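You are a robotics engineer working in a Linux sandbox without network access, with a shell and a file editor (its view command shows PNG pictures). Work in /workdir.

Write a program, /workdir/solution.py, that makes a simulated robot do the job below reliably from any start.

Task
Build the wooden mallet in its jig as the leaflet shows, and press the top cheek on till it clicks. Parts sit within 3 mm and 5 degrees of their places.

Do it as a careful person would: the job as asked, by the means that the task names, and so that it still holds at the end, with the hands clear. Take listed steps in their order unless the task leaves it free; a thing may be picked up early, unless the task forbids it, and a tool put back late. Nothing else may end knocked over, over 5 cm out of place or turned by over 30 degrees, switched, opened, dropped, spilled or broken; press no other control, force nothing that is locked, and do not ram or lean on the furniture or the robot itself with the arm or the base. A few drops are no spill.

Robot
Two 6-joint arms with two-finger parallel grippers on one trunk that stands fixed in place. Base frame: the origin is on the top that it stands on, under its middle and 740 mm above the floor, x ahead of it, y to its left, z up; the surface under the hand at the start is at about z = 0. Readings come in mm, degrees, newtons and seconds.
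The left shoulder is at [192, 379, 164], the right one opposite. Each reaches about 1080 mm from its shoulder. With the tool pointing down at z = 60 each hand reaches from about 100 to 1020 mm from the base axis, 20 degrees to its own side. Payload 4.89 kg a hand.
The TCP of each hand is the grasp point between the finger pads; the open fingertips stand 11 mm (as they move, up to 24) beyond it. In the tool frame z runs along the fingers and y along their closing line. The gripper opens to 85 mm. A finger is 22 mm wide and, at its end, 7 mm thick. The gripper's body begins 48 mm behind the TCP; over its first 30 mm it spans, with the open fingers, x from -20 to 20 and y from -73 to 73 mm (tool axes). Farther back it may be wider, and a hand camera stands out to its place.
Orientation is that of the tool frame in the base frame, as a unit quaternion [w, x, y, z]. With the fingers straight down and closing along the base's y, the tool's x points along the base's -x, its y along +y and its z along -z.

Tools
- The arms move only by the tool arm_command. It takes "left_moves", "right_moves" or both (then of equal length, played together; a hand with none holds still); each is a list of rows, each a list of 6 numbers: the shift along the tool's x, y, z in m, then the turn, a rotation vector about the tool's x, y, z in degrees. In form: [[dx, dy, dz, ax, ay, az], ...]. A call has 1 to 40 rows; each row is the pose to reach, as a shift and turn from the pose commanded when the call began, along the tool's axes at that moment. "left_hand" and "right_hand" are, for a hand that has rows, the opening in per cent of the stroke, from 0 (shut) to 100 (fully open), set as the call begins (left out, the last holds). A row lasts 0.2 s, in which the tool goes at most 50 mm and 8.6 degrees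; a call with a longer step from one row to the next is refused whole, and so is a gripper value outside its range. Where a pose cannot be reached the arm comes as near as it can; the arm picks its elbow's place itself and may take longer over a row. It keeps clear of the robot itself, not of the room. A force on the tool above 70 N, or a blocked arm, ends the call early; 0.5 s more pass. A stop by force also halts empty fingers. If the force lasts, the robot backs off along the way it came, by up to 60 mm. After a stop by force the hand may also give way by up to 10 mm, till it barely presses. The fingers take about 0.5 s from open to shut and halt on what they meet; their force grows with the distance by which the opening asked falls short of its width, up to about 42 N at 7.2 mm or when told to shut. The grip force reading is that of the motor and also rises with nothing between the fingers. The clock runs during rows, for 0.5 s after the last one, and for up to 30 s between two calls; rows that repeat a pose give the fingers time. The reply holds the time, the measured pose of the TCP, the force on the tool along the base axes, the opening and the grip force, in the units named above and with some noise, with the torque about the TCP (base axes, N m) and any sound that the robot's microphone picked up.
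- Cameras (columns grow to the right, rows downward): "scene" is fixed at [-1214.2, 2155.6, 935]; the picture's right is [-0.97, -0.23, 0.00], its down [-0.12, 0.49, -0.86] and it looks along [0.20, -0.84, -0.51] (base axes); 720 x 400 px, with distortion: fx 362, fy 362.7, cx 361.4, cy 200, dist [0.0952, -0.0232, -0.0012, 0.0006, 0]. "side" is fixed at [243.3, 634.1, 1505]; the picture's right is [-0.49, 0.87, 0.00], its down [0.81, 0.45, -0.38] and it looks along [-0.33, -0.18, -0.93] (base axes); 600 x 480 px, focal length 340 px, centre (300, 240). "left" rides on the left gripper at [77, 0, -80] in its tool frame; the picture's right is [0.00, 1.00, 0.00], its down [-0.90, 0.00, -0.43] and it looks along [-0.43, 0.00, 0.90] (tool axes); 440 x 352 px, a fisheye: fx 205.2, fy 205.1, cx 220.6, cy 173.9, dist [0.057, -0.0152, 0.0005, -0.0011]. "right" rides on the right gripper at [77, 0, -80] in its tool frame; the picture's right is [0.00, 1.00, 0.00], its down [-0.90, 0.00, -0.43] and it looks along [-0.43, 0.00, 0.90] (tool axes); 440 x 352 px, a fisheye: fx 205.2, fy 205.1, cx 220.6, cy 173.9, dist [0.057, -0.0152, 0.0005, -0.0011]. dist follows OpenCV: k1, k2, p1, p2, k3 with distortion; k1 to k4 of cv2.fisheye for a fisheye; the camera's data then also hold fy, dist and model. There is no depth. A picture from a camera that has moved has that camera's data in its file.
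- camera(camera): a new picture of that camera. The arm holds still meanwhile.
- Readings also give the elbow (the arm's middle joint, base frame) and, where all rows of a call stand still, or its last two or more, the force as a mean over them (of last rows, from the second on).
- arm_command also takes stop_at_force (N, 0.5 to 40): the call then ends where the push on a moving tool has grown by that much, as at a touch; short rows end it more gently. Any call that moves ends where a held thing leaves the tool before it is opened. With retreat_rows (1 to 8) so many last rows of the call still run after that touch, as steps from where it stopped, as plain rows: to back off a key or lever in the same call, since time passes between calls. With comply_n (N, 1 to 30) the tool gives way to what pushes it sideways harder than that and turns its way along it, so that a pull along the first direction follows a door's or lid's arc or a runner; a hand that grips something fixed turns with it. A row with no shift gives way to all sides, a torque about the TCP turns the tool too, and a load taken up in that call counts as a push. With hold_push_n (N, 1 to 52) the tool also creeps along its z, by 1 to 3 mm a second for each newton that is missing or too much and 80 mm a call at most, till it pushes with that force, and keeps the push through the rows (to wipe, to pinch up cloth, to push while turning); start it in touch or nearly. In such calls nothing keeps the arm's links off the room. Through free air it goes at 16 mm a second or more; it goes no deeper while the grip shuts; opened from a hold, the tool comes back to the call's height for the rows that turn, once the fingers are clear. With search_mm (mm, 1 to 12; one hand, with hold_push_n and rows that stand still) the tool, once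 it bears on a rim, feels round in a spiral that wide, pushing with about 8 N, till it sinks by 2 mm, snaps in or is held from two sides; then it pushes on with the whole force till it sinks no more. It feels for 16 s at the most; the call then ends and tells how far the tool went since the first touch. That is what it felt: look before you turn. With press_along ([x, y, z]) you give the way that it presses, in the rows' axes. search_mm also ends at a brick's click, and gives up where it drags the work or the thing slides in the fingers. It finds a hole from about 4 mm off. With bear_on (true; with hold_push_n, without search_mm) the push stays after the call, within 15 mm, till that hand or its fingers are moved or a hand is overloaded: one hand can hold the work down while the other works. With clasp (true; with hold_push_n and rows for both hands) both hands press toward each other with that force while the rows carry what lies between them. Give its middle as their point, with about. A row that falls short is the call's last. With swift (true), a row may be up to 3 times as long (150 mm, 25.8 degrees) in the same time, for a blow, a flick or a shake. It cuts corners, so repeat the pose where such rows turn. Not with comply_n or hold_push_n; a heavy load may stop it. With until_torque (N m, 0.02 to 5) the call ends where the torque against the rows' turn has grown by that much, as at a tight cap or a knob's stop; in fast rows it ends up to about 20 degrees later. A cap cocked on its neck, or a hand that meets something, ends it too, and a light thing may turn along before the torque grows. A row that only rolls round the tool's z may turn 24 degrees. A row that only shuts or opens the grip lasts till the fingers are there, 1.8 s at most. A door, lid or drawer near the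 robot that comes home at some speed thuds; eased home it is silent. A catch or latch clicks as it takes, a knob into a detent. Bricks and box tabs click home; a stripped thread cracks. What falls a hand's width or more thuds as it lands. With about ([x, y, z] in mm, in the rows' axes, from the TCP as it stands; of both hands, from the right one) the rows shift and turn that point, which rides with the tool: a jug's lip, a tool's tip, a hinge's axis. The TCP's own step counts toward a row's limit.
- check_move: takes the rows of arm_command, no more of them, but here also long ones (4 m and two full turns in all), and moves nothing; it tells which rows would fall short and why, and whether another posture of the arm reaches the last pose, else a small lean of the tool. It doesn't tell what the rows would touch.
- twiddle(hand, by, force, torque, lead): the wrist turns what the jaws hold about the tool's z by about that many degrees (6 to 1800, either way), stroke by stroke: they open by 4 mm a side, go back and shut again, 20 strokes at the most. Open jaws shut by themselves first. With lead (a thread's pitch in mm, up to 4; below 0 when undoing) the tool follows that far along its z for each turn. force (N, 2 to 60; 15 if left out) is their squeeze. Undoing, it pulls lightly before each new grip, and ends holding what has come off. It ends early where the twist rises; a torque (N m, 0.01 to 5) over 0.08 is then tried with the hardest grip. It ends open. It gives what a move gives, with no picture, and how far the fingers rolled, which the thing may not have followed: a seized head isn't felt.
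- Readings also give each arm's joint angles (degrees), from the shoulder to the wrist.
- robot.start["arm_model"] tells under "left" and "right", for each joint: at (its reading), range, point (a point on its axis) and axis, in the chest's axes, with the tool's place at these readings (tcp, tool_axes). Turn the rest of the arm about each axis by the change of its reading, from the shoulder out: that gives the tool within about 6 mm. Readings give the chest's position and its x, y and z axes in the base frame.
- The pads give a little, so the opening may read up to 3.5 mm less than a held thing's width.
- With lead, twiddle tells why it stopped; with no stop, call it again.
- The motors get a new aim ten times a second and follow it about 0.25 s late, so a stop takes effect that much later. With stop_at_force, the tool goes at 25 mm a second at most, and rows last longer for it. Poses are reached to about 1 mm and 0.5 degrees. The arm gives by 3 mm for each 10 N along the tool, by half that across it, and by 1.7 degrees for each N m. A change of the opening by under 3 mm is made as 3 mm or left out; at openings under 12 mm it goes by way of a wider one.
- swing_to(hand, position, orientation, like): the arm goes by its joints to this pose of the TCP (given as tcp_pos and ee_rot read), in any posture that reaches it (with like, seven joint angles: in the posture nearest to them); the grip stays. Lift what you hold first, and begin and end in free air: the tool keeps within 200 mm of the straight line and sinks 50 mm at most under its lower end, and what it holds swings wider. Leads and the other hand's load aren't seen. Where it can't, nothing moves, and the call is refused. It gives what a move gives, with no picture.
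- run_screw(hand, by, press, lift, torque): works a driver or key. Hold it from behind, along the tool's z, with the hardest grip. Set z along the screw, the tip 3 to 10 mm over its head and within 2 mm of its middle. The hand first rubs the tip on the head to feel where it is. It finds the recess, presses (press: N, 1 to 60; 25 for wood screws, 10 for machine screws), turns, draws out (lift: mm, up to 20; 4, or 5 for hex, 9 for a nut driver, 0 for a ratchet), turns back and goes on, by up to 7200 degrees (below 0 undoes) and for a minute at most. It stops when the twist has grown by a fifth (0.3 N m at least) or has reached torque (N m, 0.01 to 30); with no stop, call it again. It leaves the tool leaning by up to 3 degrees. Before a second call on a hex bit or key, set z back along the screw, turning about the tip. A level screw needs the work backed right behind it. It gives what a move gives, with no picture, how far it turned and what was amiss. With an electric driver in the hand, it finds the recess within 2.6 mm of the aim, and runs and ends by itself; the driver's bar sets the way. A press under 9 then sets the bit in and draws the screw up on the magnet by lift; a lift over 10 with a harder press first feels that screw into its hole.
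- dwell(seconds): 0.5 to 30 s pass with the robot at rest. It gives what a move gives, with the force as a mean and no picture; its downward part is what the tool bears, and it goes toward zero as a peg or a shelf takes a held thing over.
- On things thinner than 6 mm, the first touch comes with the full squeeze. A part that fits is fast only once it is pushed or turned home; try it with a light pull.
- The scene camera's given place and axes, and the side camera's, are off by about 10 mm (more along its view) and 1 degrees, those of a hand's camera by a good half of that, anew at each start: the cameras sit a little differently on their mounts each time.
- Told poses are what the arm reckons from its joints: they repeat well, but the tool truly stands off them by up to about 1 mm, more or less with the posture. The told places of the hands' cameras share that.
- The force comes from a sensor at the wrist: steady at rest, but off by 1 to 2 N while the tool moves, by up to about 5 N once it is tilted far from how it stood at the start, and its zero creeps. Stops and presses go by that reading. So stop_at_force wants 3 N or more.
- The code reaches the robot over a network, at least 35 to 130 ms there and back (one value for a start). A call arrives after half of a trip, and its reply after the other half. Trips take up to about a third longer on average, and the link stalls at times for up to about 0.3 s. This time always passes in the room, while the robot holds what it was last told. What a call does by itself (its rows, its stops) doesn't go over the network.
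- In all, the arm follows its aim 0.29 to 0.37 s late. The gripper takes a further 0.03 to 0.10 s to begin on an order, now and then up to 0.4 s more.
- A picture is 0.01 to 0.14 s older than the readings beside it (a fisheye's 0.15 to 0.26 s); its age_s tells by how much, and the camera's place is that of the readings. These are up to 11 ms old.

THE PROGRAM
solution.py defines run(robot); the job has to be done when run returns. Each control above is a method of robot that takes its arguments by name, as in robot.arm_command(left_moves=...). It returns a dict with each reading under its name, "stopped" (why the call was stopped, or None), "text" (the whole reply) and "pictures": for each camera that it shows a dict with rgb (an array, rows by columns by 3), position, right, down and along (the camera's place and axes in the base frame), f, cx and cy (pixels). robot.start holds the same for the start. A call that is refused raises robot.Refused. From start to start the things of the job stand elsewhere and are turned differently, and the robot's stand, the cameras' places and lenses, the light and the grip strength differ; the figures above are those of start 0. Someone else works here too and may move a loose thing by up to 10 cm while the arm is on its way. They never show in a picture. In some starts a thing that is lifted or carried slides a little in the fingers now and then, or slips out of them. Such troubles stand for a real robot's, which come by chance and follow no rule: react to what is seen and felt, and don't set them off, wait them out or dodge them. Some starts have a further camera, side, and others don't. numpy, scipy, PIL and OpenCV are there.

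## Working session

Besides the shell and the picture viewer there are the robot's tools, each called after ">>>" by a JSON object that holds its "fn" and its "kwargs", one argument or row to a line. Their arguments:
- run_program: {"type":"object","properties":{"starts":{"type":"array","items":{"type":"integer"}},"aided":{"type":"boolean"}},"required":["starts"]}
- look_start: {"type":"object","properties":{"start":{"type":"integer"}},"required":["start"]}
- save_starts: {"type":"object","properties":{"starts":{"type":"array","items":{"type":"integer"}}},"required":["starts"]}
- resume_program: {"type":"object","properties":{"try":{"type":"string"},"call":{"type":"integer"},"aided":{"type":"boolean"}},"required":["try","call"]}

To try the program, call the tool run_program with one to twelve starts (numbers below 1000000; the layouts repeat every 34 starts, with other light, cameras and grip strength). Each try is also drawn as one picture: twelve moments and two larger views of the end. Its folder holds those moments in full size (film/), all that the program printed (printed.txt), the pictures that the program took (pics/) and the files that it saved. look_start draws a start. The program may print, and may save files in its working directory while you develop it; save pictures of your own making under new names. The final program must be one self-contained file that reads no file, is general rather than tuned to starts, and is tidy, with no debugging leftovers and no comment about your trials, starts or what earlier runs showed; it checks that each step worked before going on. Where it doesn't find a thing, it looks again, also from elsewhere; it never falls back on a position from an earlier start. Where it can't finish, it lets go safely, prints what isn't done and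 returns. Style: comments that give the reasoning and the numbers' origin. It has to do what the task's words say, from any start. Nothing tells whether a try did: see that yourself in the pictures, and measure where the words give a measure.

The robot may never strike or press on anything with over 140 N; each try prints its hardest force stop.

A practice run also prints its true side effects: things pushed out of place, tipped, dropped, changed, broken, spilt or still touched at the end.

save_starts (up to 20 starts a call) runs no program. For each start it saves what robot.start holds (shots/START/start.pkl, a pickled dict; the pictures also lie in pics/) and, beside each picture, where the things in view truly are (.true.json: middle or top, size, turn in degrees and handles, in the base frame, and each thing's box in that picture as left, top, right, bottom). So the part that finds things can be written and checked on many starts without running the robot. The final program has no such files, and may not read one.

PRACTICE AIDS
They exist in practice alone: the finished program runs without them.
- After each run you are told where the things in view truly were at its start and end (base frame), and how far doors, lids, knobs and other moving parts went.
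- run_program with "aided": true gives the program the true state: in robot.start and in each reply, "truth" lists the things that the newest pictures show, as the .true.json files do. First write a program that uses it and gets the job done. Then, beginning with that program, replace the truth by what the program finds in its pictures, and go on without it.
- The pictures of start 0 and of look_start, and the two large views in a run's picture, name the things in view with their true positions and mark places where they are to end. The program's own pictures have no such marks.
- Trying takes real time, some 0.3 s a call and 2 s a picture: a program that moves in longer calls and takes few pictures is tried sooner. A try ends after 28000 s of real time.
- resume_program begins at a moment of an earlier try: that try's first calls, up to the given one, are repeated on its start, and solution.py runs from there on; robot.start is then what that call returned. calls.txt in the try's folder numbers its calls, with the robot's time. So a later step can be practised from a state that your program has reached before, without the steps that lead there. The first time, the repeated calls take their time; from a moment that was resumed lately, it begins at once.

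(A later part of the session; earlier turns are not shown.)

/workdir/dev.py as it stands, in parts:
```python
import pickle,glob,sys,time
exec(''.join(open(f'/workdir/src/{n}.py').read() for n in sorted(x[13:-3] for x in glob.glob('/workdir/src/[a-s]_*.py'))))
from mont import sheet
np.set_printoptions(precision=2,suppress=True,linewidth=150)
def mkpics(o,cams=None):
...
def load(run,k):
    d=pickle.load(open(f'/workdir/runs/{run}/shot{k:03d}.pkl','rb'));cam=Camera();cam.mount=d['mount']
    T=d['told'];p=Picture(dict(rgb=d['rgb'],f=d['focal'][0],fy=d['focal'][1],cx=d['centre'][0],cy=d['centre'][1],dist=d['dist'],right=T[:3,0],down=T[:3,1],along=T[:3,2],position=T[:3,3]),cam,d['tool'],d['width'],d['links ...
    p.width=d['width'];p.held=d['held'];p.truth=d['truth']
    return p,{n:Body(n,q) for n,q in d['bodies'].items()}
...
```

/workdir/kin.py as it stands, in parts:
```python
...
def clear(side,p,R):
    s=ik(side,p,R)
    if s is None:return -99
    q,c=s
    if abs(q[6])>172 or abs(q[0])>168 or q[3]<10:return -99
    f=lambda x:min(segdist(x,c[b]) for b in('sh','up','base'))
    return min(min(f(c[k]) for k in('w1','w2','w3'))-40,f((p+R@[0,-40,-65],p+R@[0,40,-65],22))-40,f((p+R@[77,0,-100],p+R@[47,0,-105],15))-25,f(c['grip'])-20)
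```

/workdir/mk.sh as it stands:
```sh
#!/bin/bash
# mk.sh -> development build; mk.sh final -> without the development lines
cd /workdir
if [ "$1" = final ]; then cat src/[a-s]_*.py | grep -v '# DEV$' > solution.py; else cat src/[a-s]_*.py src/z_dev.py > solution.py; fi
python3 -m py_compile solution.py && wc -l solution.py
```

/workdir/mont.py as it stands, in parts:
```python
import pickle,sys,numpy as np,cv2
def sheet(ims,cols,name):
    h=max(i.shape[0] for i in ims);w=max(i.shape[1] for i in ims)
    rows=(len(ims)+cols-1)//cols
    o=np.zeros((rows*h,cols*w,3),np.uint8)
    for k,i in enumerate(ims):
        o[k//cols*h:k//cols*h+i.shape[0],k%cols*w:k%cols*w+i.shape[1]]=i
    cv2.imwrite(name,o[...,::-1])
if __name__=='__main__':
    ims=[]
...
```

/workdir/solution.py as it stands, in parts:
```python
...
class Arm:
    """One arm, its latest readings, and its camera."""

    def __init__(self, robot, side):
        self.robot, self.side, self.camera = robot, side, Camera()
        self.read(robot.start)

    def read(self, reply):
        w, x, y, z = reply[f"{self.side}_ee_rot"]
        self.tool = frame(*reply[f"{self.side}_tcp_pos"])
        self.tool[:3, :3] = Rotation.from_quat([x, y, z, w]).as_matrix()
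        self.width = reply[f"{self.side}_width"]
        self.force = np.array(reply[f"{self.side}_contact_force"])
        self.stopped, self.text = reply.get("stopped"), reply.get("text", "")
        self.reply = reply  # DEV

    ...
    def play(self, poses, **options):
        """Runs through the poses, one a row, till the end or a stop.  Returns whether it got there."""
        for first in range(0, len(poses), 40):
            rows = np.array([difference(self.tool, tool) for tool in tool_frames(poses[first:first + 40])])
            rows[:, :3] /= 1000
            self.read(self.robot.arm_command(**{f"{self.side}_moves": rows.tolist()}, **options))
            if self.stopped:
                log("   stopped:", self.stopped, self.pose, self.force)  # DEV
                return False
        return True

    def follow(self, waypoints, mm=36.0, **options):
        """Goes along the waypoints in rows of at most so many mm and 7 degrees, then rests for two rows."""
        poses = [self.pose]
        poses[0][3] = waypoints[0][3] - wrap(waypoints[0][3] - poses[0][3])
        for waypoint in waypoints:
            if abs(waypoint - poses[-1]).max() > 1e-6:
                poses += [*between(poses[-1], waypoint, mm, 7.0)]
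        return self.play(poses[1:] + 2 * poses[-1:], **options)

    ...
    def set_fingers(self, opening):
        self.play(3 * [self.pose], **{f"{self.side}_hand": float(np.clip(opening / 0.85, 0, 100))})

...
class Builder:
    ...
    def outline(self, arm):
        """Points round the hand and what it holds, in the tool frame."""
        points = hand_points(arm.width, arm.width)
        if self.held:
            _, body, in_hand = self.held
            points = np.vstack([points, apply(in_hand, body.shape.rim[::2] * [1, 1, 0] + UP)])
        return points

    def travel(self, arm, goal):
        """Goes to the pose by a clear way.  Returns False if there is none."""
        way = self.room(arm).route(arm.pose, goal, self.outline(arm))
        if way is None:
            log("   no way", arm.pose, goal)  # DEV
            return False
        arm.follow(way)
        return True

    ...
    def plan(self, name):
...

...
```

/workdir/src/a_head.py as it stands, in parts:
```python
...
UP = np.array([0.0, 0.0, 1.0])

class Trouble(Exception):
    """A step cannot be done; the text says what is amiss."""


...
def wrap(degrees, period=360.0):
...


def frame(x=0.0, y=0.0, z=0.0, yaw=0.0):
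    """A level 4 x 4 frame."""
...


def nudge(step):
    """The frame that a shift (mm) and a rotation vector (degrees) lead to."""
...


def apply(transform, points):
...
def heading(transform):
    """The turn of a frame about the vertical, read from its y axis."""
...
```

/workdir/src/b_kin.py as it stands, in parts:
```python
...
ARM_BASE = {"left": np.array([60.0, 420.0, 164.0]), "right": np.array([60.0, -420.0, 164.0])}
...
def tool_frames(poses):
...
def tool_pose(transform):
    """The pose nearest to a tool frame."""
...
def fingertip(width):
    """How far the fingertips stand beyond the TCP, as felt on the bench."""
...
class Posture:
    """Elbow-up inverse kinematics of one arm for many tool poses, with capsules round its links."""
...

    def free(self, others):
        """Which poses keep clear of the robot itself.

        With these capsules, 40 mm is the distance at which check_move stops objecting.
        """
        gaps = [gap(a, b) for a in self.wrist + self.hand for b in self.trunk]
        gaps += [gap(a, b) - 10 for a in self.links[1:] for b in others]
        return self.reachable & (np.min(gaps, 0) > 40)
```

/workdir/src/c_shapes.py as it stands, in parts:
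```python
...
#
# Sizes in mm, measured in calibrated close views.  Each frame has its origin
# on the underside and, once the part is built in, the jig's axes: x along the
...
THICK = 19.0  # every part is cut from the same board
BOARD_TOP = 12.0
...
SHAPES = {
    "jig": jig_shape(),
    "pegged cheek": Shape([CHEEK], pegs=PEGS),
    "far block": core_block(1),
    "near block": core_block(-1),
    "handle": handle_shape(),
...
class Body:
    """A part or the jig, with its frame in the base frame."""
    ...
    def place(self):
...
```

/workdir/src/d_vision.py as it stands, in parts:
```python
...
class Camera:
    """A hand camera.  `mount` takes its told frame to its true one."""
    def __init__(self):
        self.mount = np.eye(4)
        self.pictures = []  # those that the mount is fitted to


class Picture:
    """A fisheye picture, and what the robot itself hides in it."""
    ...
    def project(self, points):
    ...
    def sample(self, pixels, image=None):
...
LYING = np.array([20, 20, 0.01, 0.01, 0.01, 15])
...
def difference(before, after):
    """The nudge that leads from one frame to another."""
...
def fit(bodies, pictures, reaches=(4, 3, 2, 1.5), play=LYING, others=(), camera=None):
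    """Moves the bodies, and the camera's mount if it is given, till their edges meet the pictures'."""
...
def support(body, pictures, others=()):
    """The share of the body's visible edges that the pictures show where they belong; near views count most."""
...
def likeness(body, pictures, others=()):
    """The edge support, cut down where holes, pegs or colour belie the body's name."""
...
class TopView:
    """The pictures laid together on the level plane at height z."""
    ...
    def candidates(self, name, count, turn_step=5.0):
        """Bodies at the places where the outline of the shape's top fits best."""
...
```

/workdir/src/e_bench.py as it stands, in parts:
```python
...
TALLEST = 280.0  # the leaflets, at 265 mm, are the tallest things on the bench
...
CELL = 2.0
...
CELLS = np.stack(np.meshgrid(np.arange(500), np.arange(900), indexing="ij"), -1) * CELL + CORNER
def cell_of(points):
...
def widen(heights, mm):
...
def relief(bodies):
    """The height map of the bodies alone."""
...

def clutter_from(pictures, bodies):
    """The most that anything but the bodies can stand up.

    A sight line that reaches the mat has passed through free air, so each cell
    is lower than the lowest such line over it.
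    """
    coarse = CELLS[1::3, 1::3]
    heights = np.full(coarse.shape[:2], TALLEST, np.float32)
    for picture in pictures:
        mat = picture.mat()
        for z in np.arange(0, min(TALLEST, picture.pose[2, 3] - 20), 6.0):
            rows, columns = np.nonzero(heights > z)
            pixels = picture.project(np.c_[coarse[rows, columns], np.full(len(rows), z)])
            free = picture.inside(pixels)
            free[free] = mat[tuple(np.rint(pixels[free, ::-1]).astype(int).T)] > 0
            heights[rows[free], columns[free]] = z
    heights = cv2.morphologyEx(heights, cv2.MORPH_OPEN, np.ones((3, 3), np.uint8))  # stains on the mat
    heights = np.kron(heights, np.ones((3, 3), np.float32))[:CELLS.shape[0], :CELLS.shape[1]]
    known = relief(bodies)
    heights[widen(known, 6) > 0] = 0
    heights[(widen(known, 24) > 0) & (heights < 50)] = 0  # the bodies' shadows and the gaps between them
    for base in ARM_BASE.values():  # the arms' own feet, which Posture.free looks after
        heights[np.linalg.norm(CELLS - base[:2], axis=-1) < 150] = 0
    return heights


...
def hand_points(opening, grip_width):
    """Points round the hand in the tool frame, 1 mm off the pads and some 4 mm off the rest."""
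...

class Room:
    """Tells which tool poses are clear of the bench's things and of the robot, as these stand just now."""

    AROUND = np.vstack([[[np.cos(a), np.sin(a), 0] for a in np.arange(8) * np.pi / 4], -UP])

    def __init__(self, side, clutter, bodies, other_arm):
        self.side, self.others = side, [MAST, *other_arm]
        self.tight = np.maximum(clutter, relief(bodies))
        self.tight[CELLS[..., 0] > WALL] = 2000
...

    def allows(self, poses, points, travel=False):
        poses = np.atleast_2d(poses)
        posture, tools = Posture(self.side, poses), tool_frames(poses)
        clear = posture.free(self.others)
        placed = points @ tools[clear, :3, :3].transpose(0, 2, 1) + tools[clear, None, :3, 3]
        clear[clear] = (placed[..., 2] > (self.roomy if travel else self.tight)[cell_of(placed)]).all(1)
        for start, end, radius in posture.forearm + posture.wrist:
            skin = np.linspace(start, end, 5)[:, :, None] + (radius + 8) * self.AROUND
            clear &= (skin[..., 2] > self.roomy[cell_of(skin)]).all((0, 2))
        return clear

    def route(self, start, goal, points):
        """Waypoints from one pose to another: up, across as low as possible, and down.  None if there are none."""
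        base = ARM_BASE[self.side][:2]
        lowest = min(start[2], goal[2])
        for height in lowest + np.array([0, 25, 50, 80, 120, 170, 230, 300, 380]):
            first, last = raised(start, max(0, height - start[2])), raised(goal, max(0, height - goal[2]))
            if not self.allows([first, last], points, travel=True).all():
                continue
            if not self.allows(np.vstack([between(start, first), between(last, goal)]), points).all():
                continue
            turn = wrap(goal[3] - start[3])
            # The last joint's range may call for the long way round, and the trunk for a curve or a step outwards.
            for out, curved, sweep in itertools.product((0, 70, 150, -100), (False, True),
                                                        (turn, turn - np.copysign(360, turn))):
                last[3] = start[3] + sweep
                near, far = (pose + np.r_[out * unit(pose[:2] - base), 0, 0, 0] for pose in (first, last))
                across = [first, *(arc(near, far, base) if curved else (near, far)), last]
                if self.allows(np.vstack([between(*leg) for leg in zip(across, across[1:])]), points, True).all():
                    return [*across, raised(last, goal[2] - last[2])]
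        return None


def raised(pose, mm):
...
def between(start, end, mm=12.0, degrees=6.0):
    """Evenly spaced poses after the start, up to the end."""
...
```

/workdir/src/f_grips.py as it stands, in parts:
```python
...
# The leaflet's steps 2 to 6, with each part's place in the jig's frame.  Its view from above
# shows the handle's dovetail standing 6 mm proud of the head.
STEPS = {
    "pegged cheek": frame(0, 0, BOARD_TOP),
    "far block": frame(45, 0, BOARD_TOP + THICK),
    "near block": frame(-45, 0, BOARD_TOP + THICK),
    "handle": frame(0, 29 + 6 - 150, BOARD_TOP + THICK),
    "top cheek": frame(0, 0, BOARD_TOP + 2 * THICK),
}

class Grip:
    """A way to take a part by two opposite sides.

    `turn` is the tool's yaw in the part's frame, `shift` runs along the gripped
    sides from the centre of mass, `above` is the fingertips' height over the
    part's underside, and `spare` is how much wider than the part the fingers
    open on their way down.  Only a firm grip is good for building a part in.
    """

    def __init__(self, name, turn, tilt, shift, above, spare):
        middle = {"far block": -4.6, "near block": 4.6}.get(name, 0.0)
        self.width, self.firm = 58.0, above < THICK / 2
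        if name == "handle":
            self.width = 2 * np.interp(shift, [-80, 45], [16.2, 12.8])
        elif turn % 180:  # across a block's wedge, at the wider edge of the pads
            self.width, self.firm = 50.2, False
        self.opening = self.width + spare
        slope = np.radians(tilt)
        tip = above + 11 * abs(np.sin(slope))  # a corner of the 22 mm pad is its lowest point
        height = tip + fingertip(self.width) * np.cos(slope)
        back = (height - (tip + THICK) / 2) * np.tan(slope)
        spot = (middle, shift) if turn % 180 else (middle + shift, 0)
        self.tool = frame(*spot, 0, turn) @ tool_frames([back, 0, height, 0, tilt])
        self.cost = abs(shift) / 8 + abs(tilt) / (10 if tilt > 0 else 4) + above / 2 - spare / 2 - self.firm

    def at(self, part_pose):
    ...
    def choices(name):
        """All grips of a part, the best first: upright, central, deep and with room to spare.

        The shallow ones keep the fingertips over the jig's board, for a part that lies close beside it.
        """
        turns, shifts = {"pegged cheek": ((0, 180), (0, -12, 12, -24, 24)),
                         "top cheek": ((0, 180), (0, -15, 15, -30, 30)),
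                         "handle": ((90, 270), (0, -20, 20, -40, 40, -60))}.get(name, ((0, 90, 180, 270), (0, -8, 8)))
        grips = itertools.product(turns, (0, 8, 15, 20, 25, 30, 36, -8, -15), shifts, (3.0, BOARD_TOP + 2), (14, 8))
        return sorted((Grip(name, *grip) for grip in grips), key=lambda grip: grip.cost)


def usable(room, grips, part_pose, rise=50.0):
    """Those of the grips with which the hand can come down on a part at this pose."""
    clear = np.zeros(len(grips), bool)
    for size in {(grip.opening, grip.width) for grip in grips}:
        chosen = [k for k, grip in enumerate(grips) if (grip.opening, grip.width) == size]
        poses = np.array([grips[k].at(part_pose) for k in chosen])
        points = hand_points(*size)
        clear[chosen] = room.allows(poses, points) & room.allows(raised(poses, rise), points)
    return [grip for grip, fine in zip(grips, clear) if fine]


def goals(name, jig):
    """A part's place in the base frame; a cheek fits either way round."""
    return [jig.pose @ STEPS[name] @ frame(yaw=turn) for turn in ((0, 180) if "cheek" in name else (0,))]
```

>>> {"fn": "resume_program", "kwargs": {
  "try": "008_start0",
  "call": 181
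}}

```text
start 0: the program ran to its end; ended at 337 s after 34 calls; force stops 0; side effects: none; picture: runs/009_start0/film.png
truly, at the start (base frame, mm): pegged mallet cheek middle [215.0, 729.0, 25.0], turned -34.0 degrees; mallet core block middle [373.0, 687.0, 10.0], turned -104.0 degrees; mallet core block middle [428.0, 239.0, 10.0], turned -117.0 degrees; mallet handle middle [441.0, 454.0, 9.0], turned -81.0 degrees; smooth mallet cheek middle [181.0, 176.0, 10.0], turned 1.0 degrees; new sanding sleeve middle [260.0, 75.0, 38.0], turned -90.0 degrees; spindle knob middle [290.0, -245.0, 166.0], turned -90.0 degrees; drum washer middle [290.0, -245.0, 149.0], turned -90.0 degrees; sander leaflet middle [599.0, -245.0, 133.0], turned -90.0 degrees; worn sanding sleeve middle [290.0, -245.0, 106.0], turned -90.0 degrees; spindle sanding machine middle [291.0, -245.0, 85.0], turned -90.0 degrees; mallet leaflet middle [601.0, 365.0, 133.0], turned -90.0 degrees
truly, at the end (base frame, mm): pegged mallet cheek middle [272.0, 566.0, 37.0], turned -90.0 degrees; mallet core block middle [311.0, 566.0, 41.0], turned -90.0 degrees; mallet core block middle [233.0, 566.0, 41.0], turned -90.0 degrees; mallet handle middle [271.0, 452.0, 40.0], turned -90.0 degrees; smooth mallet cheek middle [272.0, 566.0, 60.0], turned -90.0 degrees; new sanding sleeve middle [260.0, 75.0, 38.0], turned -90.0 degrees; spindle knob middle [290.0, -245.0, 166.0], turned -90.0 degrees; mallet leaflet middle [601.0, 365.0, 133.0], turned -90.0 degrees; drum washer middle [290.0, -245.0, 149.0], turned -90.0 degrees; worn sanding sleeve middle [290.0, -245.0, 106.0], turned -90.0 degrees; sander leaflet middle [599.0, -245.0, 133.0], turned -90.0 degrees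; spindle sanding machine middle [291.0, -245.0, 85.0], turned -90.0 degrees
[0, 0, 0, 0, 0, 0] [ 0.03  0.1  -0.1   0.11 -0.11  0.01] [ 0.7 -0.3  0.5]
[0, 0, 0, 0, 0, 0] [ 0.03  0.1  -0.1   0.11 -0.11  0.01] [ 0.4 -0.2  0.5]
[0, 0, 0, 0, 0, 0] [ 0.    0.1  -0.    0.11 -0.11  0.01] [ 0.7 -0.2  0.5]
[0, 0, 0, 0, 0, 0] [ 0.    0.1  -0.    0.11 -0.11  0.01] [ 0.7 -0.4  0.4]
dwell [ 0.03  0.1  -0.1   0.11 -0.11  0.01]
dwell [ 0.03  0.1  -0.1   0.11 -0.11  0.01]
[0, 0.3, 0, 0, 0, 0] [ 0.03 -0.2  -0.1   0.11 -0.11  0.01] [ 0.5 -0.1  0.3]
[0, 0.3, 0, 0, 0, 0] [ 0.29  0.6   0.07  0.11 -0.11  0.01] [ 0.4 -0.3  0.4]
[0, 0.3, 0, 0, 0, 0] [ 0.29  0.3   0.07  0.11 -0.11  0.01] [ 0.6 -0.1  0.3]
[0, 0.3, 0, 0, 0, 0] [ 0.29  0.    0.07  0.11 -0.11  0.01] [ 0.7 -0.5  0.3]
[0, 0, 10, 0, 0, 0] [-0.08  0.72 -0.4   0.11 -0.11  0.01] [1.4 0.1 0.7]
[0, 0, 10, 0, 0, 0] [-0.73  0.34 -0.95  0.11 -0.11  0.01] [0.8 0.6 0.4]
[0, 0, 10, 0, 0, 0] [-0.29  0.56 -0.58  0.11 -0.11  0.01] [0.7 0.2 0.2]
[0, 0, 10, 0, 0, 0] [-0.42  0.38 -0.79  0.11 -0.    0.01] [ 0.8  0.1 -0.1]
[0, 0, -10, 0, 0, 0] [-0.49  0.06 -0.22  0.11 -0.    0.01] [0.2 0.  0.1]
[0, 0, -10, 0, 0, 0] [-0.42  0.64 -0.56  0.11 -0.11  0.01] [ 0.8 -0.1 -0.1]
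[0, 0, -10, 0, 0, 0] [-0.4   0.12  0.03  0.11 -0.11  0.01] [ 0.9  0.3 -0.5]
[0, 0, -10, 0, 0, 0] [-0.48  0.8  -0.13  0.11 -0.    0.01] [ 0.5  0.1 -0.3]
   [shot 0]
   [shot 1]
   [shot 2]
   [shot 3]
   [shot 4]
```

```bash
cd /workdir && python3 - <<'E'
from dev import *
ims=[]
for i in (0,1,2,3,4):
    p,_=load('009_start0',i);p.camera.mount=nudge([1.02,-.65,17.36,-.55,-.13,-.1])
    v,u=np.mgrid[95:35:-.1,275:150:-.1];P=np.stack([504.5+.5*v*.894,u,v*.894],-1)
    ims.append(p.sample(p.project(P)).astype(np.uint8))
    if i==1:raw=p.rgb.astype(np.uint8)
sheet([ims[1],ims[4]],1,'m1.png');np.save('leaf.npy',np.array(ims))
E
```

```text
(no output)
```

View /workdir/m1.png

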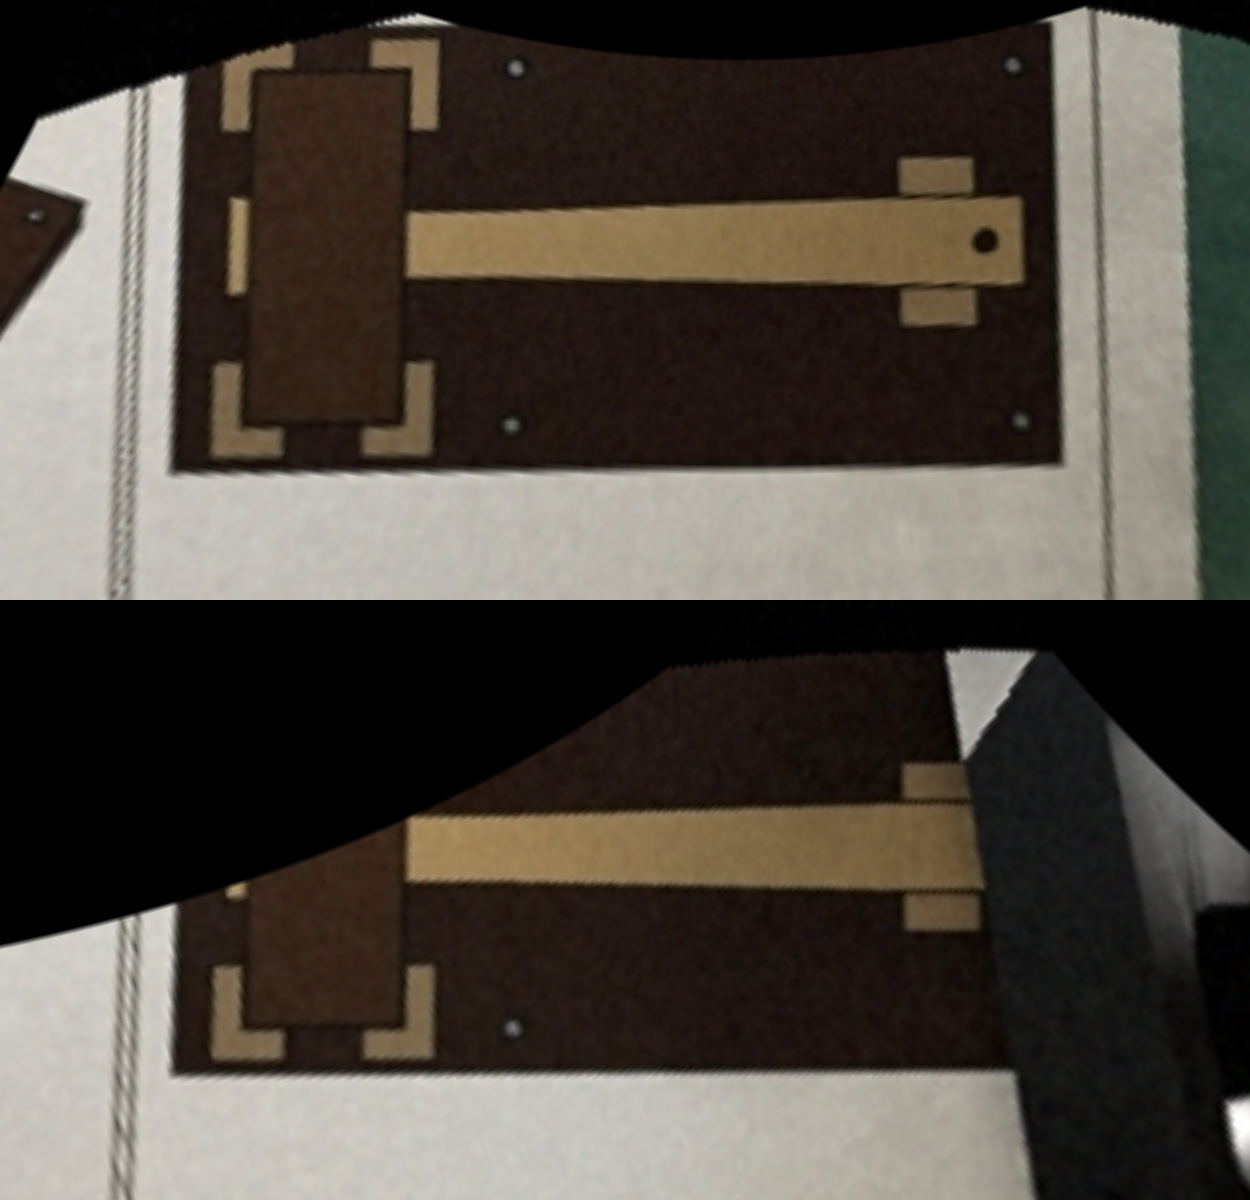

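```bash
cd /workdir && python3 - <<'E'
def sub(p,*pairs):
    p='/workdir/src/'+p;s=open(p).read()
    for a,b in pairs:
        assert s.count(a)==1,(p,a,s.count(a))
        s=s.replace(a,b)
    open(p,'w').write(s)
open('/workdir/ed.py','w').write('''def sub(p,*pairs):
    p='/workdir/src/'+p;s=open(p).read()
    for a,b in pairs:
        assert s.count(a)==1,(p,a,s.count(a))
        s=s.replace(a,b)
    open(p,'w').write(s)
def cut(p,a,b,new):
    p='/workdir/src/'+p;s=open(p).read()
    i=s.index(a);j=s.index(b,i+1) if b else len(s)
    open(p,'w').write(s[:i]+new+s[j:])
''')
sub('a_head.py',('''class Trouble(Exception):
    """A step cannot be done; the text says what is amiss."""
''','''class Setback(Exception):
    """A step has gone wrong, but may be tried again after a fresh look."""


class Failure(Exception):
    """The job cannot be finished."""
'''))
sub('b_kin.py',('def free(self, others):','def free(self, others, margin):'),
('With these capsules, 40 mm is the distance at which check_move stops objecting.','With these capsules, 40 mm is the margin at which check_move stops objecting.'),
('> 40)','> margin)'))
sub('e_bench.py',('def allows(self, poses, points, travel=False):','def allows(self, poses, points, travel=False, margin=40.0):'),
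('posture.free(self.others)','posture.free(self.others, margin)'),
('''            if not self.allows([first, last], points, travel=True).all():
                continue
            if not self.allows(np.vstack([between(start, first), between(last, goal)]), points).all():
                continue
''','''            # Rising meets nothing on the bench, and the arm may begin a little inside its margin.
            if not (self.allows([first, last], points, True, 37).all()
                    and Posture(self.side, between(start, first)).free(self.others, 37).all()
                    and self.allows(between(last, goal), points, False, 38).all()):
                continue
'''),
('''                if self.allows(np.vstack([between(*leg) for leg in zip(across, across[1:])]), points, True).all():
''','''                poses = np.vstack([between(*leg) for leg in zip(across, across[1:])])
                if self.allows(poses, points, True, 37).all():
'''))
sub('f_grips.py',('standing 6 mm','standing 8 mm'),('29 + 6 - 150','29 + 8 - 150'),
('''        self.cost = abs(shift) / 8 + abs(tilt) / (10 if tilt > 0 else 4) + above / 2 - spare / 2 - self.firm
''','''        # With these tilts the camera looks down on the held part's end, and so sees if it slides.
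        liked = 25 if name == "handle" else 15
        self.cost = abs(shift) / 8 + abs(tilt - liked) / 10 + above / 2 - spare / 2 - self.firm
'''),('upright, central, deep','central, deep'),('(3.0, BOARD_TOP + 2)','(3, 7, BOARD_TOP + 2)'),
('''        clear[chosen] = room.allows(poses, points) & room.allows(raised(poses, rise), points)
''','''        low = room.allows(poses, points, margin=41)
        low[low] = room.allows(raised(poses[low], RISE), points, margin=41)
        clear[chosen] = low
'''),('def usable(room, grips, part_pose, rise=50.0):','def usable(room, grips, part_pose):'),
('''}


class Grip''','''}
RISE = 60.0  # the hand comes down from this far over a grip, where the fingertips clear the pegs


class Grip'''))
E
cat > src/g_arm.py <<'E'


# ---------------------------------------------------------------------------
# Moving

class Arm:
    """One arm, its latest readings, and its camera."""

    def __init__(self, robot, side):
        self.robot, self.side, self.camera = robot, side, Camera()
        self.sounds = []
        self.read(robot.start)
        self.aim = self.tool  # the commanded pose, from which rows count

    def read(self, reply):
        w, x, y, z = reply[f"{self.side}_ee_rot"]
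        self.tool = frame(*reply[f"{self.side}_tcp_pos"])
        self.tool[:3, :3] = Rotation.from_quat([x, y, z, w]).as_matrix()
        self.width = reply[f"{self.side}_width"]
        self.force = np.array(reply[f"{self.side}_contact_force"])
        self.stopped = reply.get("stopped")
        self.sounds += [line for line in reply.get("text", "").splitlines() if line.startswith("heard:")]
        note(self, reply)  # DEV

    @property
    def pose(self):
        return tool_pose(self.tool)

    @property
    def links(self):
        return [(start[0], end[0], radius) for start, end, radius in Posture(self.side, self.pose).links]

    def play(self, tools, **options):
        """Runs through the tool frames, one a row.  Returns False if it was stopped on the way."""
        for first in range(0, len(tools), 40):
            chunk = tools[first:first + 40]
            rows = np.array([difference(self.aim, tool) for tool in chunk]) / [1000, 1000, 1000, 1, 1, 1]
            self.read(self.robot.arm_command(**{f"{self.side}_moves": rows.round(6).tolist()}, **options))
            # Each move lands some 0.3 mm off its aim by chance, so the reading only corrects a share of it.
            miss = difference(chunk[-1], self.tool)
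            trusted = not self.stopped and abs(miss).max() < 1.5
            self.aim = chunk[-1] @ nudge(0.3 * miss) if trusted else self.tool
            if self.stopped:
                return False
        return True

    def follow(self, waypoints, mm=36.0, **options):
        """Goes along the waypoints in rows of at most so many mm and 7 degrees, then rests for two rows."""
        poses = [self.pose]
        poses[0][3] = waypoints[0][3] - wrap(waypoints[0][3] - poses[0][3])
        for waypoint in waypoints:
            if abs(waypoint - poses[-1]).max() > 1e-6:
                poses += [*between(poses[-1], waypoint, mm, 7.0)]
        return self.play(tool_frames(poses[1:] + 2 * poses[-1:]), **options)

    def shift(self, place, mm=12.0, **options):
        """Takes the TCP straight to a place, without any turn."""
        count = 1 + int(np.linalg.norm(place - self.aim[:3, 3]) / mm)
        tools = np.repeat(self.aim[None], count + 2, 0)
        tools[:, :3, 3] = np.vstack([np.linspace(self.aim[:3, 3], place, count + 1)[1:], place, place])
        return self.play(tools, **options)

    def rise(self, mm):
        return self.shift(self.tool[:3, 3] + mm * UP)

    def push_down(self, force, rows, **options):
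        self.play(rows * [self.aim], hold_push_n=force, press_along=(-UP @ self.aim[:3, :3]).tolist(), **options)
        self.aim = self.tool

    def set_fingers(self, opening):
        self.play(2 * [self.aim], **{f"{self.side}_hand": float(np.clip(opening / 0.85, 0, 100))})

    def picture(self, other_links):
        reply = self.robot.camera(camera=self.side)
        self.truth = reply.get("truth")  # DEV
        return Picture(reply["pictures"][self.side], self.camera, self.tool, self.width, self.links[:3] + other_links)
E
cat > src/h_build.py <<'E'


# ---------------------------------------------------------------------------
# Getting about and finding things

# Out of the other arm's way, and above everything on the bench.
PARKED = {"left": np.array([-250.0, 740, 400, 150, 0]), "right": np.array([430.0, -330, 380, 0, 0])}
# Views of the bench from above its tallest things; the two by the wall look down along the leaflets' faces.
SWEEP = np.array([[400, 800, 330, 30, 25], [486, 550, 330, 0, 25], [610, 580, 330, -120, 0],
                  [486, 300, 330, 0, 25], [610, 200, 330, 140, 0], [450, 30, 330, -20, 25]], float)
SECOND_SWEEP = np.array([[420, -180, 330, -40, 25], [270, 130, 330, -60, 25], [400, 420, 330, 60, 25],
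                         [250, 720, 330, 60, 25], [430, 950, 330, 70, 25]], float)
BENCH = ((-20, 620), (-320, 1000))
SURE = 0.6  # a part's likeness is 0.7 to 0.98 where it is, and under 0.5 where it is not


class Workshop:
    """The arms, and what is known of the things round them."""

    def __init__(self, robot):
        self.left, self.right = Arm(robot, "left"), Arm(robot, "right")
        self.arm = self.left  # the one at work; the other is parked
        self.bodies = {}
        self.built = []  # the names of the parts that are in place
        self.clutter = np.full(CELLS.shape[:2], TALLEST, np.float32)
        self.held = None  # the body in the hand
        self.in_hand = None  # its frame in the tool's

    def partner(self, arm):
        return self.right if arm is self.left else self.left

    def others(self, *names):
        return [body for name, body in self.bodies.items() if name not in names]

    def room(self, arm=None, without=None):
        """The room that an arm has once the other one is parked."""
        arm = arm or self.arm
        side = self.partner(arm).side
        standing = self.others(without, self.held and self.held.name)
        return Room(arm.side, self.clutter, standing, Posture(side, PARKED[side]).links)

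    def outline(self):
        """Points round the hand and what it holds, in the tool frame."""
        points = hand_points(self.arm.width, self.arm.width)
        return np.vstack([points, load_points(self.held.name, self.in_hand)]) if self.held else points

    def travel(self, goal):
        """Goes to the pose by a clear way.  Returns False if there is none."""
        way = self.room().route(self.arm.pose, goal, self.outline())
        if way is None:
            log("   no way", self.arm.pose, goal)  # DEV
            return False
        if not self.arm.follow(way) or np.linalg.norm(self.arm.pose[:3] - goal[:3]) > 6:
            raise Setback(f"the arm did not get to its goal ({self.arm.stopped})")
        return True

    def go(self, goal):
        if not self.travel(goal):
            raise Setback("there is no clear way")

    def use(self, arm):
        if arm is not self.arm:
            self.go(PARKED[self.arm.side])
            self.arm = arm
        if not arm.camera.calibrated:
            self.calibrate([])

    def snap(self):
        picture = self.arm.picture(self.partner(self.arm).links)
        if self.held:
            self.held.pose = self.arm.tool @ self.in_hand
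        dump(self, picture)  # DEV
        return picture

    def views(self, point, distance, turns=(0,), tilt=25.0):
        """Pictures of a point from as near the wished poses as the room allows.

        The turns count from the direction in which the arm reaches out.
        """
        pictures = []
        bearing = np.degrees(np.arctan2(*(point - ARM_BASE[self.arm.side])[1::-1]))
        wishes = itertools.product((1, 1.2, 1.5, 1.9), (0, 20, -20, 45, -45, 75, -75, 110, -110), (tilt, 40, 10, 0))
        wishes = np.array(sorted(wishes, key=lambda wish: 100 * wish[0] + abs(wish[1]) / 2 + abs(wish[2] - tilt)))
        # The point goes 8 degrees off the camera's axis, into the free field ahead of the fingers.
        aims = [77, 0, -80] + distance * wishes[:, :1] * [-0.30, 0, 0.954]
        for turn in turns:
            poses = np.c_[np.zeros((len(wishes), 3)), bearing + turn + wishes[:, 1], wishes[:, 2]]
            poses[:, :3] = point - (tool_frames(poses)[:, :3, :3] @ aims[..., None])[..., 0]
            if any(self.travel(pose) for pose in poses[self.room().allows(poses, self.outline(), True, 42)][:6]):
                pictures.append(self.snap())
        return pictures

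    def sweep(self, poses):
        return [self.snap() for pose in poses if self.travel(pose)]

    def survey(self):
        """Finds the jig, the parts, and what else stands in the way."""
        for arm in (self.left, self.right):
            arm.follow([raised(arm.pose, max(0, 340 - arm.pose[2]))])
        self.right.follow([PARKED["right"]])
        pictures = []
        for poses in (SWEEP, SECOND_SWEEP):
            pictures += self.sweep(poses)
            if "jig" in self.bodies or self.recognise_jig(pictures):
                self.recognise(pictures, BENCH)
            if len(self.bodies) == len(SHAPES):
                break
        if "jig" not in self.bodies:
            raise Failure("the jig is not to be seen")
        self.clutter = clutter_from(pictures, self.others())
        self.calibrate(pictures)

    def recognise_jig(self, pictures):
        """The jig is big enough to be found while the camera's mount is still unknown; it then gives the mount."""
        camera, trials = self.arm.camera, []
        for jig in TopView(pictures, BOARD_TOP, BENCH, 5).candidates("jig", 3, turn_step=3):
            camera.mount = np.eye(4)
            fit([jig], pictures, (9, 7, 5, 3, 2, 1.5), camera=camera)
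            trials.append((support(jig, pictures), jig, camera.mount))
        score, jig, mount = max(trials, key=lambda trial: trial[0], default=(0, None, None))
        log("jig", [round(t[0], 2) for t in trials])  # DEV
        camera.mount = mount if score > SURE else np.eye(4)
        if score > SURE:
            self.bodies["jig"] = jig
        return score > SURE

    def calibrate(self, pictures):
        """Fits the camera's mount to views of the jig from several sides and heights."""
        jig, camera = self.bodies["jig"], self.arm.camera
        saddle, head = apply(jig.pose, [[0, -200, BOARD_TOP], [0, 0, BOARD_TOP]])
        play = LYING if self.arm is self.left else LYING / 50  # the left camera has settled the jig's place
        if not pictures:
            pictures = self.views(saddle, 340, (-50, 0, 50))
            fit([jig], pictures, (12, 9, 7, 5, 3, 2), play, self.others("jig"), camera)
        pictures += self.views(saddle, 180, (-40, 30))
        if self.arm is self.left:
            pictures += self.views(head, 180, (-70, 0, 70))
        fit([jig], pictures, (4, 3, 2, 1.5, 1.5), play, self.others("jig"), camera)
        score = support(jig, pictures, self.others("jig"))
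        log("calibrated", score, jig.place, heading(jig.pose), difference(np.eye(4), camera.mount))  # DEV
        if score < SURE:
            camera.mount = np.eye(4)
            raise Setback(f"the {self.arm.side} camera's views of the jig do not agree")
        camera.calibrated = True

    def recognise(self, pictures, area):
        """Enters the loose parts that the pictures show in the area, and returns their names."""
        names = [name for name in STEPS if name not in self.built]
        top, known, trials = TopView(pictures, THICK, area, 2), self.others(*names), []
        for name in names:
            for body in top.candidates(name, 8 if "block" in name else 5):
                fit([body], pictures, (5, 3, 2, 1.5), others=known)
                trials.append((likeness(body, pictures, known), body))
        found = []
        for score, body in sorted(trials, key=lambda trial: -trial[0]):
            if score > SURE and body.name not in found and not overlap(body, known):
                log("  ", body.name, score, body.place, heading(body.pose))  # DEV
                self.bodies[body.name] = body
                known.append(body)
                found.append(body.name)
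        return found

    def search(self, name):
        """Looks for a part round the place where it was last known, then over the whole bench."""
        self.arm.set_fingers(85)
        last = self.bodies.pop(name, None)
        if last:
            x, y, _ = last.place
            pictures = self.views(np.array([x, y, 0]), 290, (-35, 35))
            if pictures and name in self.recognise(pictures, ((x - 200, x + 200), (y - 200, y + 200))):
                return
        self.use(self.left)
        pictures = []
        for poses in (SWEEP, SECOND_SWEEP):
            pictures += self.sweep(poses)
            if name in self.recognise(pictures, BENCH):
                return
        raise Failure(f"the {name} is not to be seen")


# ---------------------------------------------------------------------------
# The job

# How far above its place a part first meets what it goes into: stops, pegs, or the gap between the blocks.
ENTRY = {"pegged cheek": 8.0, "far block": 30.0, "near block": 30.0, "handle": THICK, "top cheek": 11.0}


class Builder(Workshop):
    """Carries out the leaflet's steps."""

    def build(self):
        self.survey()
        for name in STEPS:
            self.build_in(name)
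        self.press()

    def build_in(self, name):
        lost = name not in self.bodies
        for _ in range(10):
            try:
                if self.held:
                    self.put_aside()
                if lost:
                    self.search(name)
                    lost = False
                if self.advance(self.bodies[name]):
                    self.built.append(name)
                    return
            except Setback as setback:
                print(f"{name}: {setback}")
                lost = not self.still_held()
                if lost:
                    self.let_go()
        raise Failure(f"the {name} would not go in")

    def advance(self, body):
        """Builds the part in and returns True, or else moves it to where it can be better gripped."""
        name, jig = body.name, self.bodies["jig"]
        choices = Grip.choices(name)
        room = self.room(self.left, without=name)
        finals = sorted(((grip, turn) for turn, goal in enumerate(goals(name, jig.pose))
                         for grip in usable(room, [grip for grip in choices if grip.firm], goal)),
                        key=lambda final: final[0].cost)
        picks = usable(self.room(self.left), choices, body.pose)
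        for grip, turn in [final for final in finals if final[0] in picks][:12]:
            goal = goals(name, jig.pose)[turn]
            if passable(room, name, grip, body.pose, goal):
                log(name, "direct", tool_pose(grip.tool), grip.opening)  # DEV
                self.use(self.left)
                head = self.sight(name, grip.at(goal), grip.opening)
                if not self.take(body, grip):
                    return False
                self.seat(goals(name, head)[turn], grip)
                return True
        for arm in (self.left, self.right):
            picks = usable(self.room(arm), choices, body.pose)[:10]
            grip, spot = self.find_spot(arm, body, picks, [grip for grip, _ in finals[:16]])
            if grip:
                log(name, "relay", arm.side, tool_pose(grip.tool), grip.opening, spot[:3, 3], heading(spot))  # DEV
                self.use(arm)
                if self.take(body, grip):
                    self.put_down(spot)
                return False
        raise Failure(f"neither hand can get at the {name}")

    def find_spot(self, arm, body, picks, finals):
        """One of the grips and a free spot on the mat for it, from which one of the final grips can go on."""
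        room, left_room = self.room(arm, body.name), self.room(self.left, body.name)
        free = widen(room.tight, 22) == 0
        spots = np.array(list(itertools.product(range(120, 560, 25), range(-200, 900, 25), range(-180, 180, 20))))
        effort = (np.linalg.norm(spots[:, :2] - body.place[:2], axis=1)
                  + np.linalg.norm(spots[:, :2] - self.bodies["jig"].place[:2], axis=1) / 2
                  + abs(wrap(spots[:, 2] - heading(body.pose))) / 2)
        for x, y, yaw in spots[effort.argsort()] if picks else ():
            spot = frame(x, y, 0, yaw)
            if not free[cell_of(apply(spot, body.shape.rim))].all():
                continue
            # Two grips must do for the next step, so that it still works if the part lands a little off.
            if len(usable(left_room, finals, spot, margin=50)) >= min(2, len(finals)):
                for grip in usable(room, picks, spot)[:3]:
                    if passable(room, body.name, grip, body.pose, spot):
                        return grip, spot
        return None, None

    def sight(self, name, pose, opening):
        """The head's frame, measured in the very posture that will bring the part, so that the arm's errors cancel."""
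        names = (["jig"] if name == "pegged cheek" else ["pegged cheek"] if "block" in name
                 else ["far block", "near block"])
        self.arm.set_fingers(85)
        jig = self.bodies["jig"]
        head = apply(jig.pose, [0, 0, pose[2]])
        self.go(raised(pose, RISE + 10))
        pictures = [self.snap()]
        if name == "handle":
            pictures = self.views(head - THICK * UP, 170, (0,))
        marks = [Body(mark, self.bodies[mark].pose) for mark in names]
        fit(marks, pictures, (3, 2, 1.5), LYING / 10, self.others(*names))
        for mark in marks:
            log("  mark", mark.name, support(mark, pictures, self.others(mark.name)), mark.place, heading(mark.pose))  # DEV
        if len(marks) == 1:
            centre, yaw = marks[0].place, heading(marks[0].pose)
        else:
            line = marks[0].place - marks[1].place
            centre, yaw = (marks[0].place + marks[1].place) / 2, np.degrees(np.arctan2(line[1], line[0]))
        return frame(*centre[:2], 0, heading(jig.pose) + wrap(yaw - heading(jig.pose), 180))

    def take(self, body, grip):
        """Picks the part up.  Returns False if a last look at it calls for another plan."""
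        arm, others = self.arm, self.others(body.name)
        arm.set_fingers(85)
        self.go(raised(grip.at(body.pose), RISE))
        picture, planned = self.snap(), body.pose
        fit([body], [picture], (8, 5, 3, 2, 1.5), others=others)
        score = likeness(body, [picture], others)
        log("  over", score, difference(planned, body.pose))  # DEV
        if score < SURE:
            body.pose = planned
            raise Setback("it is not where it was")
        if abs(difference(planned, body.pose)).max() > 3:
            return False
        pose = grip.at(body.pose)
        arm.set_fingers(grip.opening)
        arm.follow([raised(pose, 35)])
        if not arm.shift(pose[:3], stop_at_force=8) and arm.pose[2] > pose[2] + 2:
            raise Setback("the fingers met something on their way down")
        arm.set_fingers(0)
        log("  gripped", arm.width - grip.width, arm.force, arm.pose - pose)  # DEV
        if not grip.width - 4.5 < arm.width < grip.width + 3:
            raise Setback(f"the fingers shut to {arm.width:.0f} mm")
        self.held, self.in_hand, self.grip = body, np.linalg.inv(arm.tool) @ body.pose, grip
        self.measure_hold(fresh=True)
        if not arm.rise(25):
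            raise Setback("it did not come up")
        return True

    def still_held(self):
        return bool(self.held) and self.arm.width > self.grip.width - 5

    def measure_hold(self, fresh=False):
        """Measures how the part sits in the fingers.

        The pads fix its sideways place and its yaw; between them it can only slide and pitch.
        """
        if not self.still_held():
            raise Setback("it slipped out of the fingers")
        picture, body, others = self.snap(), self.held, self.others(self.held.name)
        lengthwise = body.name == "handle" or self.grip.turn % 180
        order = [1, 0, 2, 4, 3, 5] if lengthwise else slice(None)
        slid = Body(body.name, body.pose)
        if fresh:
            fit([body], [picture], (4, 3, 2, 1.5), np.array([0.03, 2, 0.03, 0.01, 0.01, 2])[order], others)
            slid.pose = body.pose
        fit([slid], [picture], (14, 9, 5, 3, 2, 1.5), np.array([8, 0.05, 8, 0.02, 8, 0.02])[order], others)
        change = difference(body.pose, slid.pose)
        scores = [support(b, [picture], others) for b in (body, slid)]
        log("  hold", fresh, np.array(scores), change, self.arm.width, true_hold(self))  # DEV
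        if not fresh and abs(change).max() > 1.2 and scores[1] > scores[0] + 0.08:
            body.pose = slid.pose
        self.in_hand = np.linalg.inv(self.arm.tool) @ body.pose

    def carrying(self, part_pose):
        """The tool pose that brings the held part to this pose."""
        return tool_pose(part_pose @ np.linalg.inv(self.in_hand))

    def seat(self, goal, grip):
        """Lowers the held part into its place, and lets go of it there."""
        arm, body = self.arm, self.held
        entry = ENTRY[body.name]
        # The handle is tightest at its waist; the other parts are aimed by their middle.
        key = np.array([0, 84, 0] if body.name == "handle" else [0, 0, 0])
        for _ in range(3):
            self.go(raised(self.carrying(goal), entry + 25))
            self.measure_hold()
            arm.follow([raised(self.carrying(goal), entry + 3)], 10, stop_at_force=8)
            self.measure_hold()
            miss = apply(goal, key) - apply(arm.tool @ self.in_hand, key)
            home = arm.pose[:3] + miss * [1, 1, 0] + (goal[2, 3] - body.place[2]) * UP
            arm.shift(home + (entry + 1) * UP + OFFSET, stop_at_force=8)
            arm.shift(home - 4 * UP + OFFSET, 4, stop_at_force=12)
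            log("  down", arm.pose[:3] - home, (arm.pose - self.carrying(goal))[3:])  # DEV
            if arm.pose[2] > home[2] + 2.5 and self.still_held():
                arm.push_down(12, 2, search_mm=3.5)
                log("  searched", arm.pose[:3] - home, arm.force)  # DEV
                arm.shift(np.r_[arm.pose[:2], home[2] - 4], 4, stop_at_force=12)
                log("  down", arm.pose[:3] - home)  # DEV
            if arm.pose[2] < home[2] + 2.5 and self.still_held():
                break
            arm.rise(home[2] + entry + 8 - arm.pose[2])
        else:
            raise Setback("it does not go in")
        self.let_go()
        body.pose = goal
        picture = self.snap()
        seen = Body(body.name, goal)
        fit([seen], [picture], (5, 3, 2, 1.5), others=self.others(body.name))
        log("  placed", support(seen, [picture], self.others(body.name)), difference(goal, seen.pose))  # DEV

    def let_go(self):
        """Opens just enough to clear the part, and rises."""
        arm = self.arm
        if self.held:
            self.held.pose = arm.tool @ self.in_hand
            self.held = None
            arm.set_fingers(self.grip.opening)
        elif arm.width < 60:
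            arm.set_fingers(arm.width + 10)
        arm.rise(RISE)

    def put_down(self, spot):
        body = self.held
        self.go(raised(self.carrying(spot), 25))
        self.measure_hold()
        self.arm.shift(self.carrying(spot)[:3] - 8 * UP, 5, stop_at_force=6)
        self.let_go()
        body.pose = spot

    def put_aside(self):
        """Sets the held part down on the mat, to take it afresh."""
        grip, spot = self.find_spot(self.arm, self.held, [self.grip], [self.grip])
        if not grip:
            raise Failure(f"there is nowhere to set the {self.held.name} down")
        self.put_down(spot)

    def press(self):
        arm, cheek = self.arm, self.bodies["top cheek"]
        arm.set_fingers(0)
        for tilt in (0, 8, 15, 20, 25):
            tool = tool_frames([0, 0, 0, 0, tilt])
            tip = apply(cheek.pose, [0, 0, THICK])
            pose = np.r_[tip - apply(tool, [-11 * (tilt > 0), 0, fingertip(0)]), 0, tilt]
            if self.room(arm, "top cheek").allows([pose, raised(pose, 40)], self.outline(), margin=43).all():
                break
        self.go(raised(pose, 30))
        arm.shift(pose[:3] - 3 * UP, 5, stop_at_force=5)
        log("touch", arm.pose - pose, arm.force)  # DEV
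        for force in (20, 35, 50):
            arm.push_down(force, 10)
            log("press", force, arm.pose - pose, arm.force)  # DEV
        arm.rise(RISE)
        arm.set_fingers(85)
        self.views(cheek.place, 200)


def run(robot):
    builder = Builder(robot)
    try:
        builder.build()
    except (Failure, Setback) as failure:
        print("Not done:", failure)
E
python3 - <<'E'
from ed import *
sub('d_vision.py',("        self.pictures = []  # those that the mount is fitted to\n","        self.calibrated = False\n"))
sub('e_bench.py',('def clutter_from','''def overlap(body, others):
    """Whether the body's outline covers more of the others' than a poor fit could."""
    return ((relief([body]) > 0) & (relief(others) > 0)).sum() * CELL ** 2 > 300


def clutter_from'''),('class Room:','''def load_points(name, in_hand):
    """Points round the underside of a held part, in the tool frame."""
    return apply(in_hand, SHAPES[name].rim[::2] * [1, 1, 0] + UP)


class Room:'''))
sub('f_grips.py',('def usable(room, grips, part_pose):','def usable(room, grips, part_pose, margin=41.0):'),
('poses, points, margin=41)','poses, points, margin=margin)'),('RISE), points, margin=41)','RISE), points, margin=margin)'),
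('self.opening = self.width + spare','self.turn, self.opening = turn, self.width + spare'))
cut('f_grips.py','def goals',None,'''def passable(room, name, grip, source, target):
    """Whether there is a way to carry the part from one pose to another in this grip."""
    points = np.vstack([hand_points(grip.width, grip.width), load_points(name, np.linalg.inv(grip.tool))])
    return room.route(raised(grip.at(source), 25), raised(grip.at(target), RISE), points) is not None


def goals(name, head):
    """A part's place, given the frame of the mallet's head; a cheek fits either way round."""
    return [head @ STEPS[name] @ frame(yaw=turn) for turn in ((0, 180) if "cheek" in name else (0,))]
''')
E
cat > src/z_dev.py <<'E'


import pickle as _pk
np.set_printoptions(precision=2, suppress=True, linewidth=200)
_shots = [0]
_calls = [0]
OFFSET = np.zeros(3)
_log = open('log.txt', 'w')
def log(*a):
    _log.write(' '.join(str(round(float(x), 2) if isinstance(x, (float, np.floating)) else x) for x in a) + '\n'); _log.flush()
_print = print
def print(*a):
    _print(*a); log('!!', *a)
def note(arm, reply):
    _calls[0] += 1
    text = reply.get('text', '')
    for line in text.splitlines()[1:]:
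        if not line.startswith(('left', 'right', 'chest', 't:', 'truth')) and 'changed by as much' not in line and reply is not arm.robot.start:
            log('    >', reply.get('t'), line[:260])
def dump(b, p):
    arm = b.arm
    d = dict(side=arm.side, rgb=p.rgb.astype(np.uint8), focal=p.focal, centre=p.centre, dist=p.distortion, told=p.told, tool=p.tool, width=arm.width, links=p.links,
             mount=arm.camera.mount.copy(), bodies={k: v.pose.copy() for k, v in b.bodies.items()}, held=b.held and b.held.name, truth=arm.truth, built=list(b.built))
    _pk.dump(d, open(f'shot{_shots[0]:03d}.pkl', 'wb'))
    _log.write(f'[{_shots[0]}]'); _shots[0] += 1
def true_hold(b):
    T = b.arm.truth
    if not T: return ''
    T = T['things'] if isinstance(T, dict) else T
    c = apply(b.held.pose, {'pegged cheek': (0, 0, 24.5), 'far block': (-5.9, 0, 9.5), 'near block': (5.9, 0, 9.5)}.get(b.held.name, (0, 0, 9.5)))
    t = min(T, key=lambda t: np.linalg.norm(np.array(t['centre']) - c))
    return f"true {(np.array(t['centre']) - c) @ b.held.pose[:3, :3]} tilt {t.get('tilt')}"
E
./mk.sh; python3 - <<'E'
s=open('/workdir/dev.py').read()
s=s.replace("from mont import sheet","from mont import sheet\nlog=print")
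open('/workdir/dev.py','w').write(s)
E
```

```text
1354 solution.py
```

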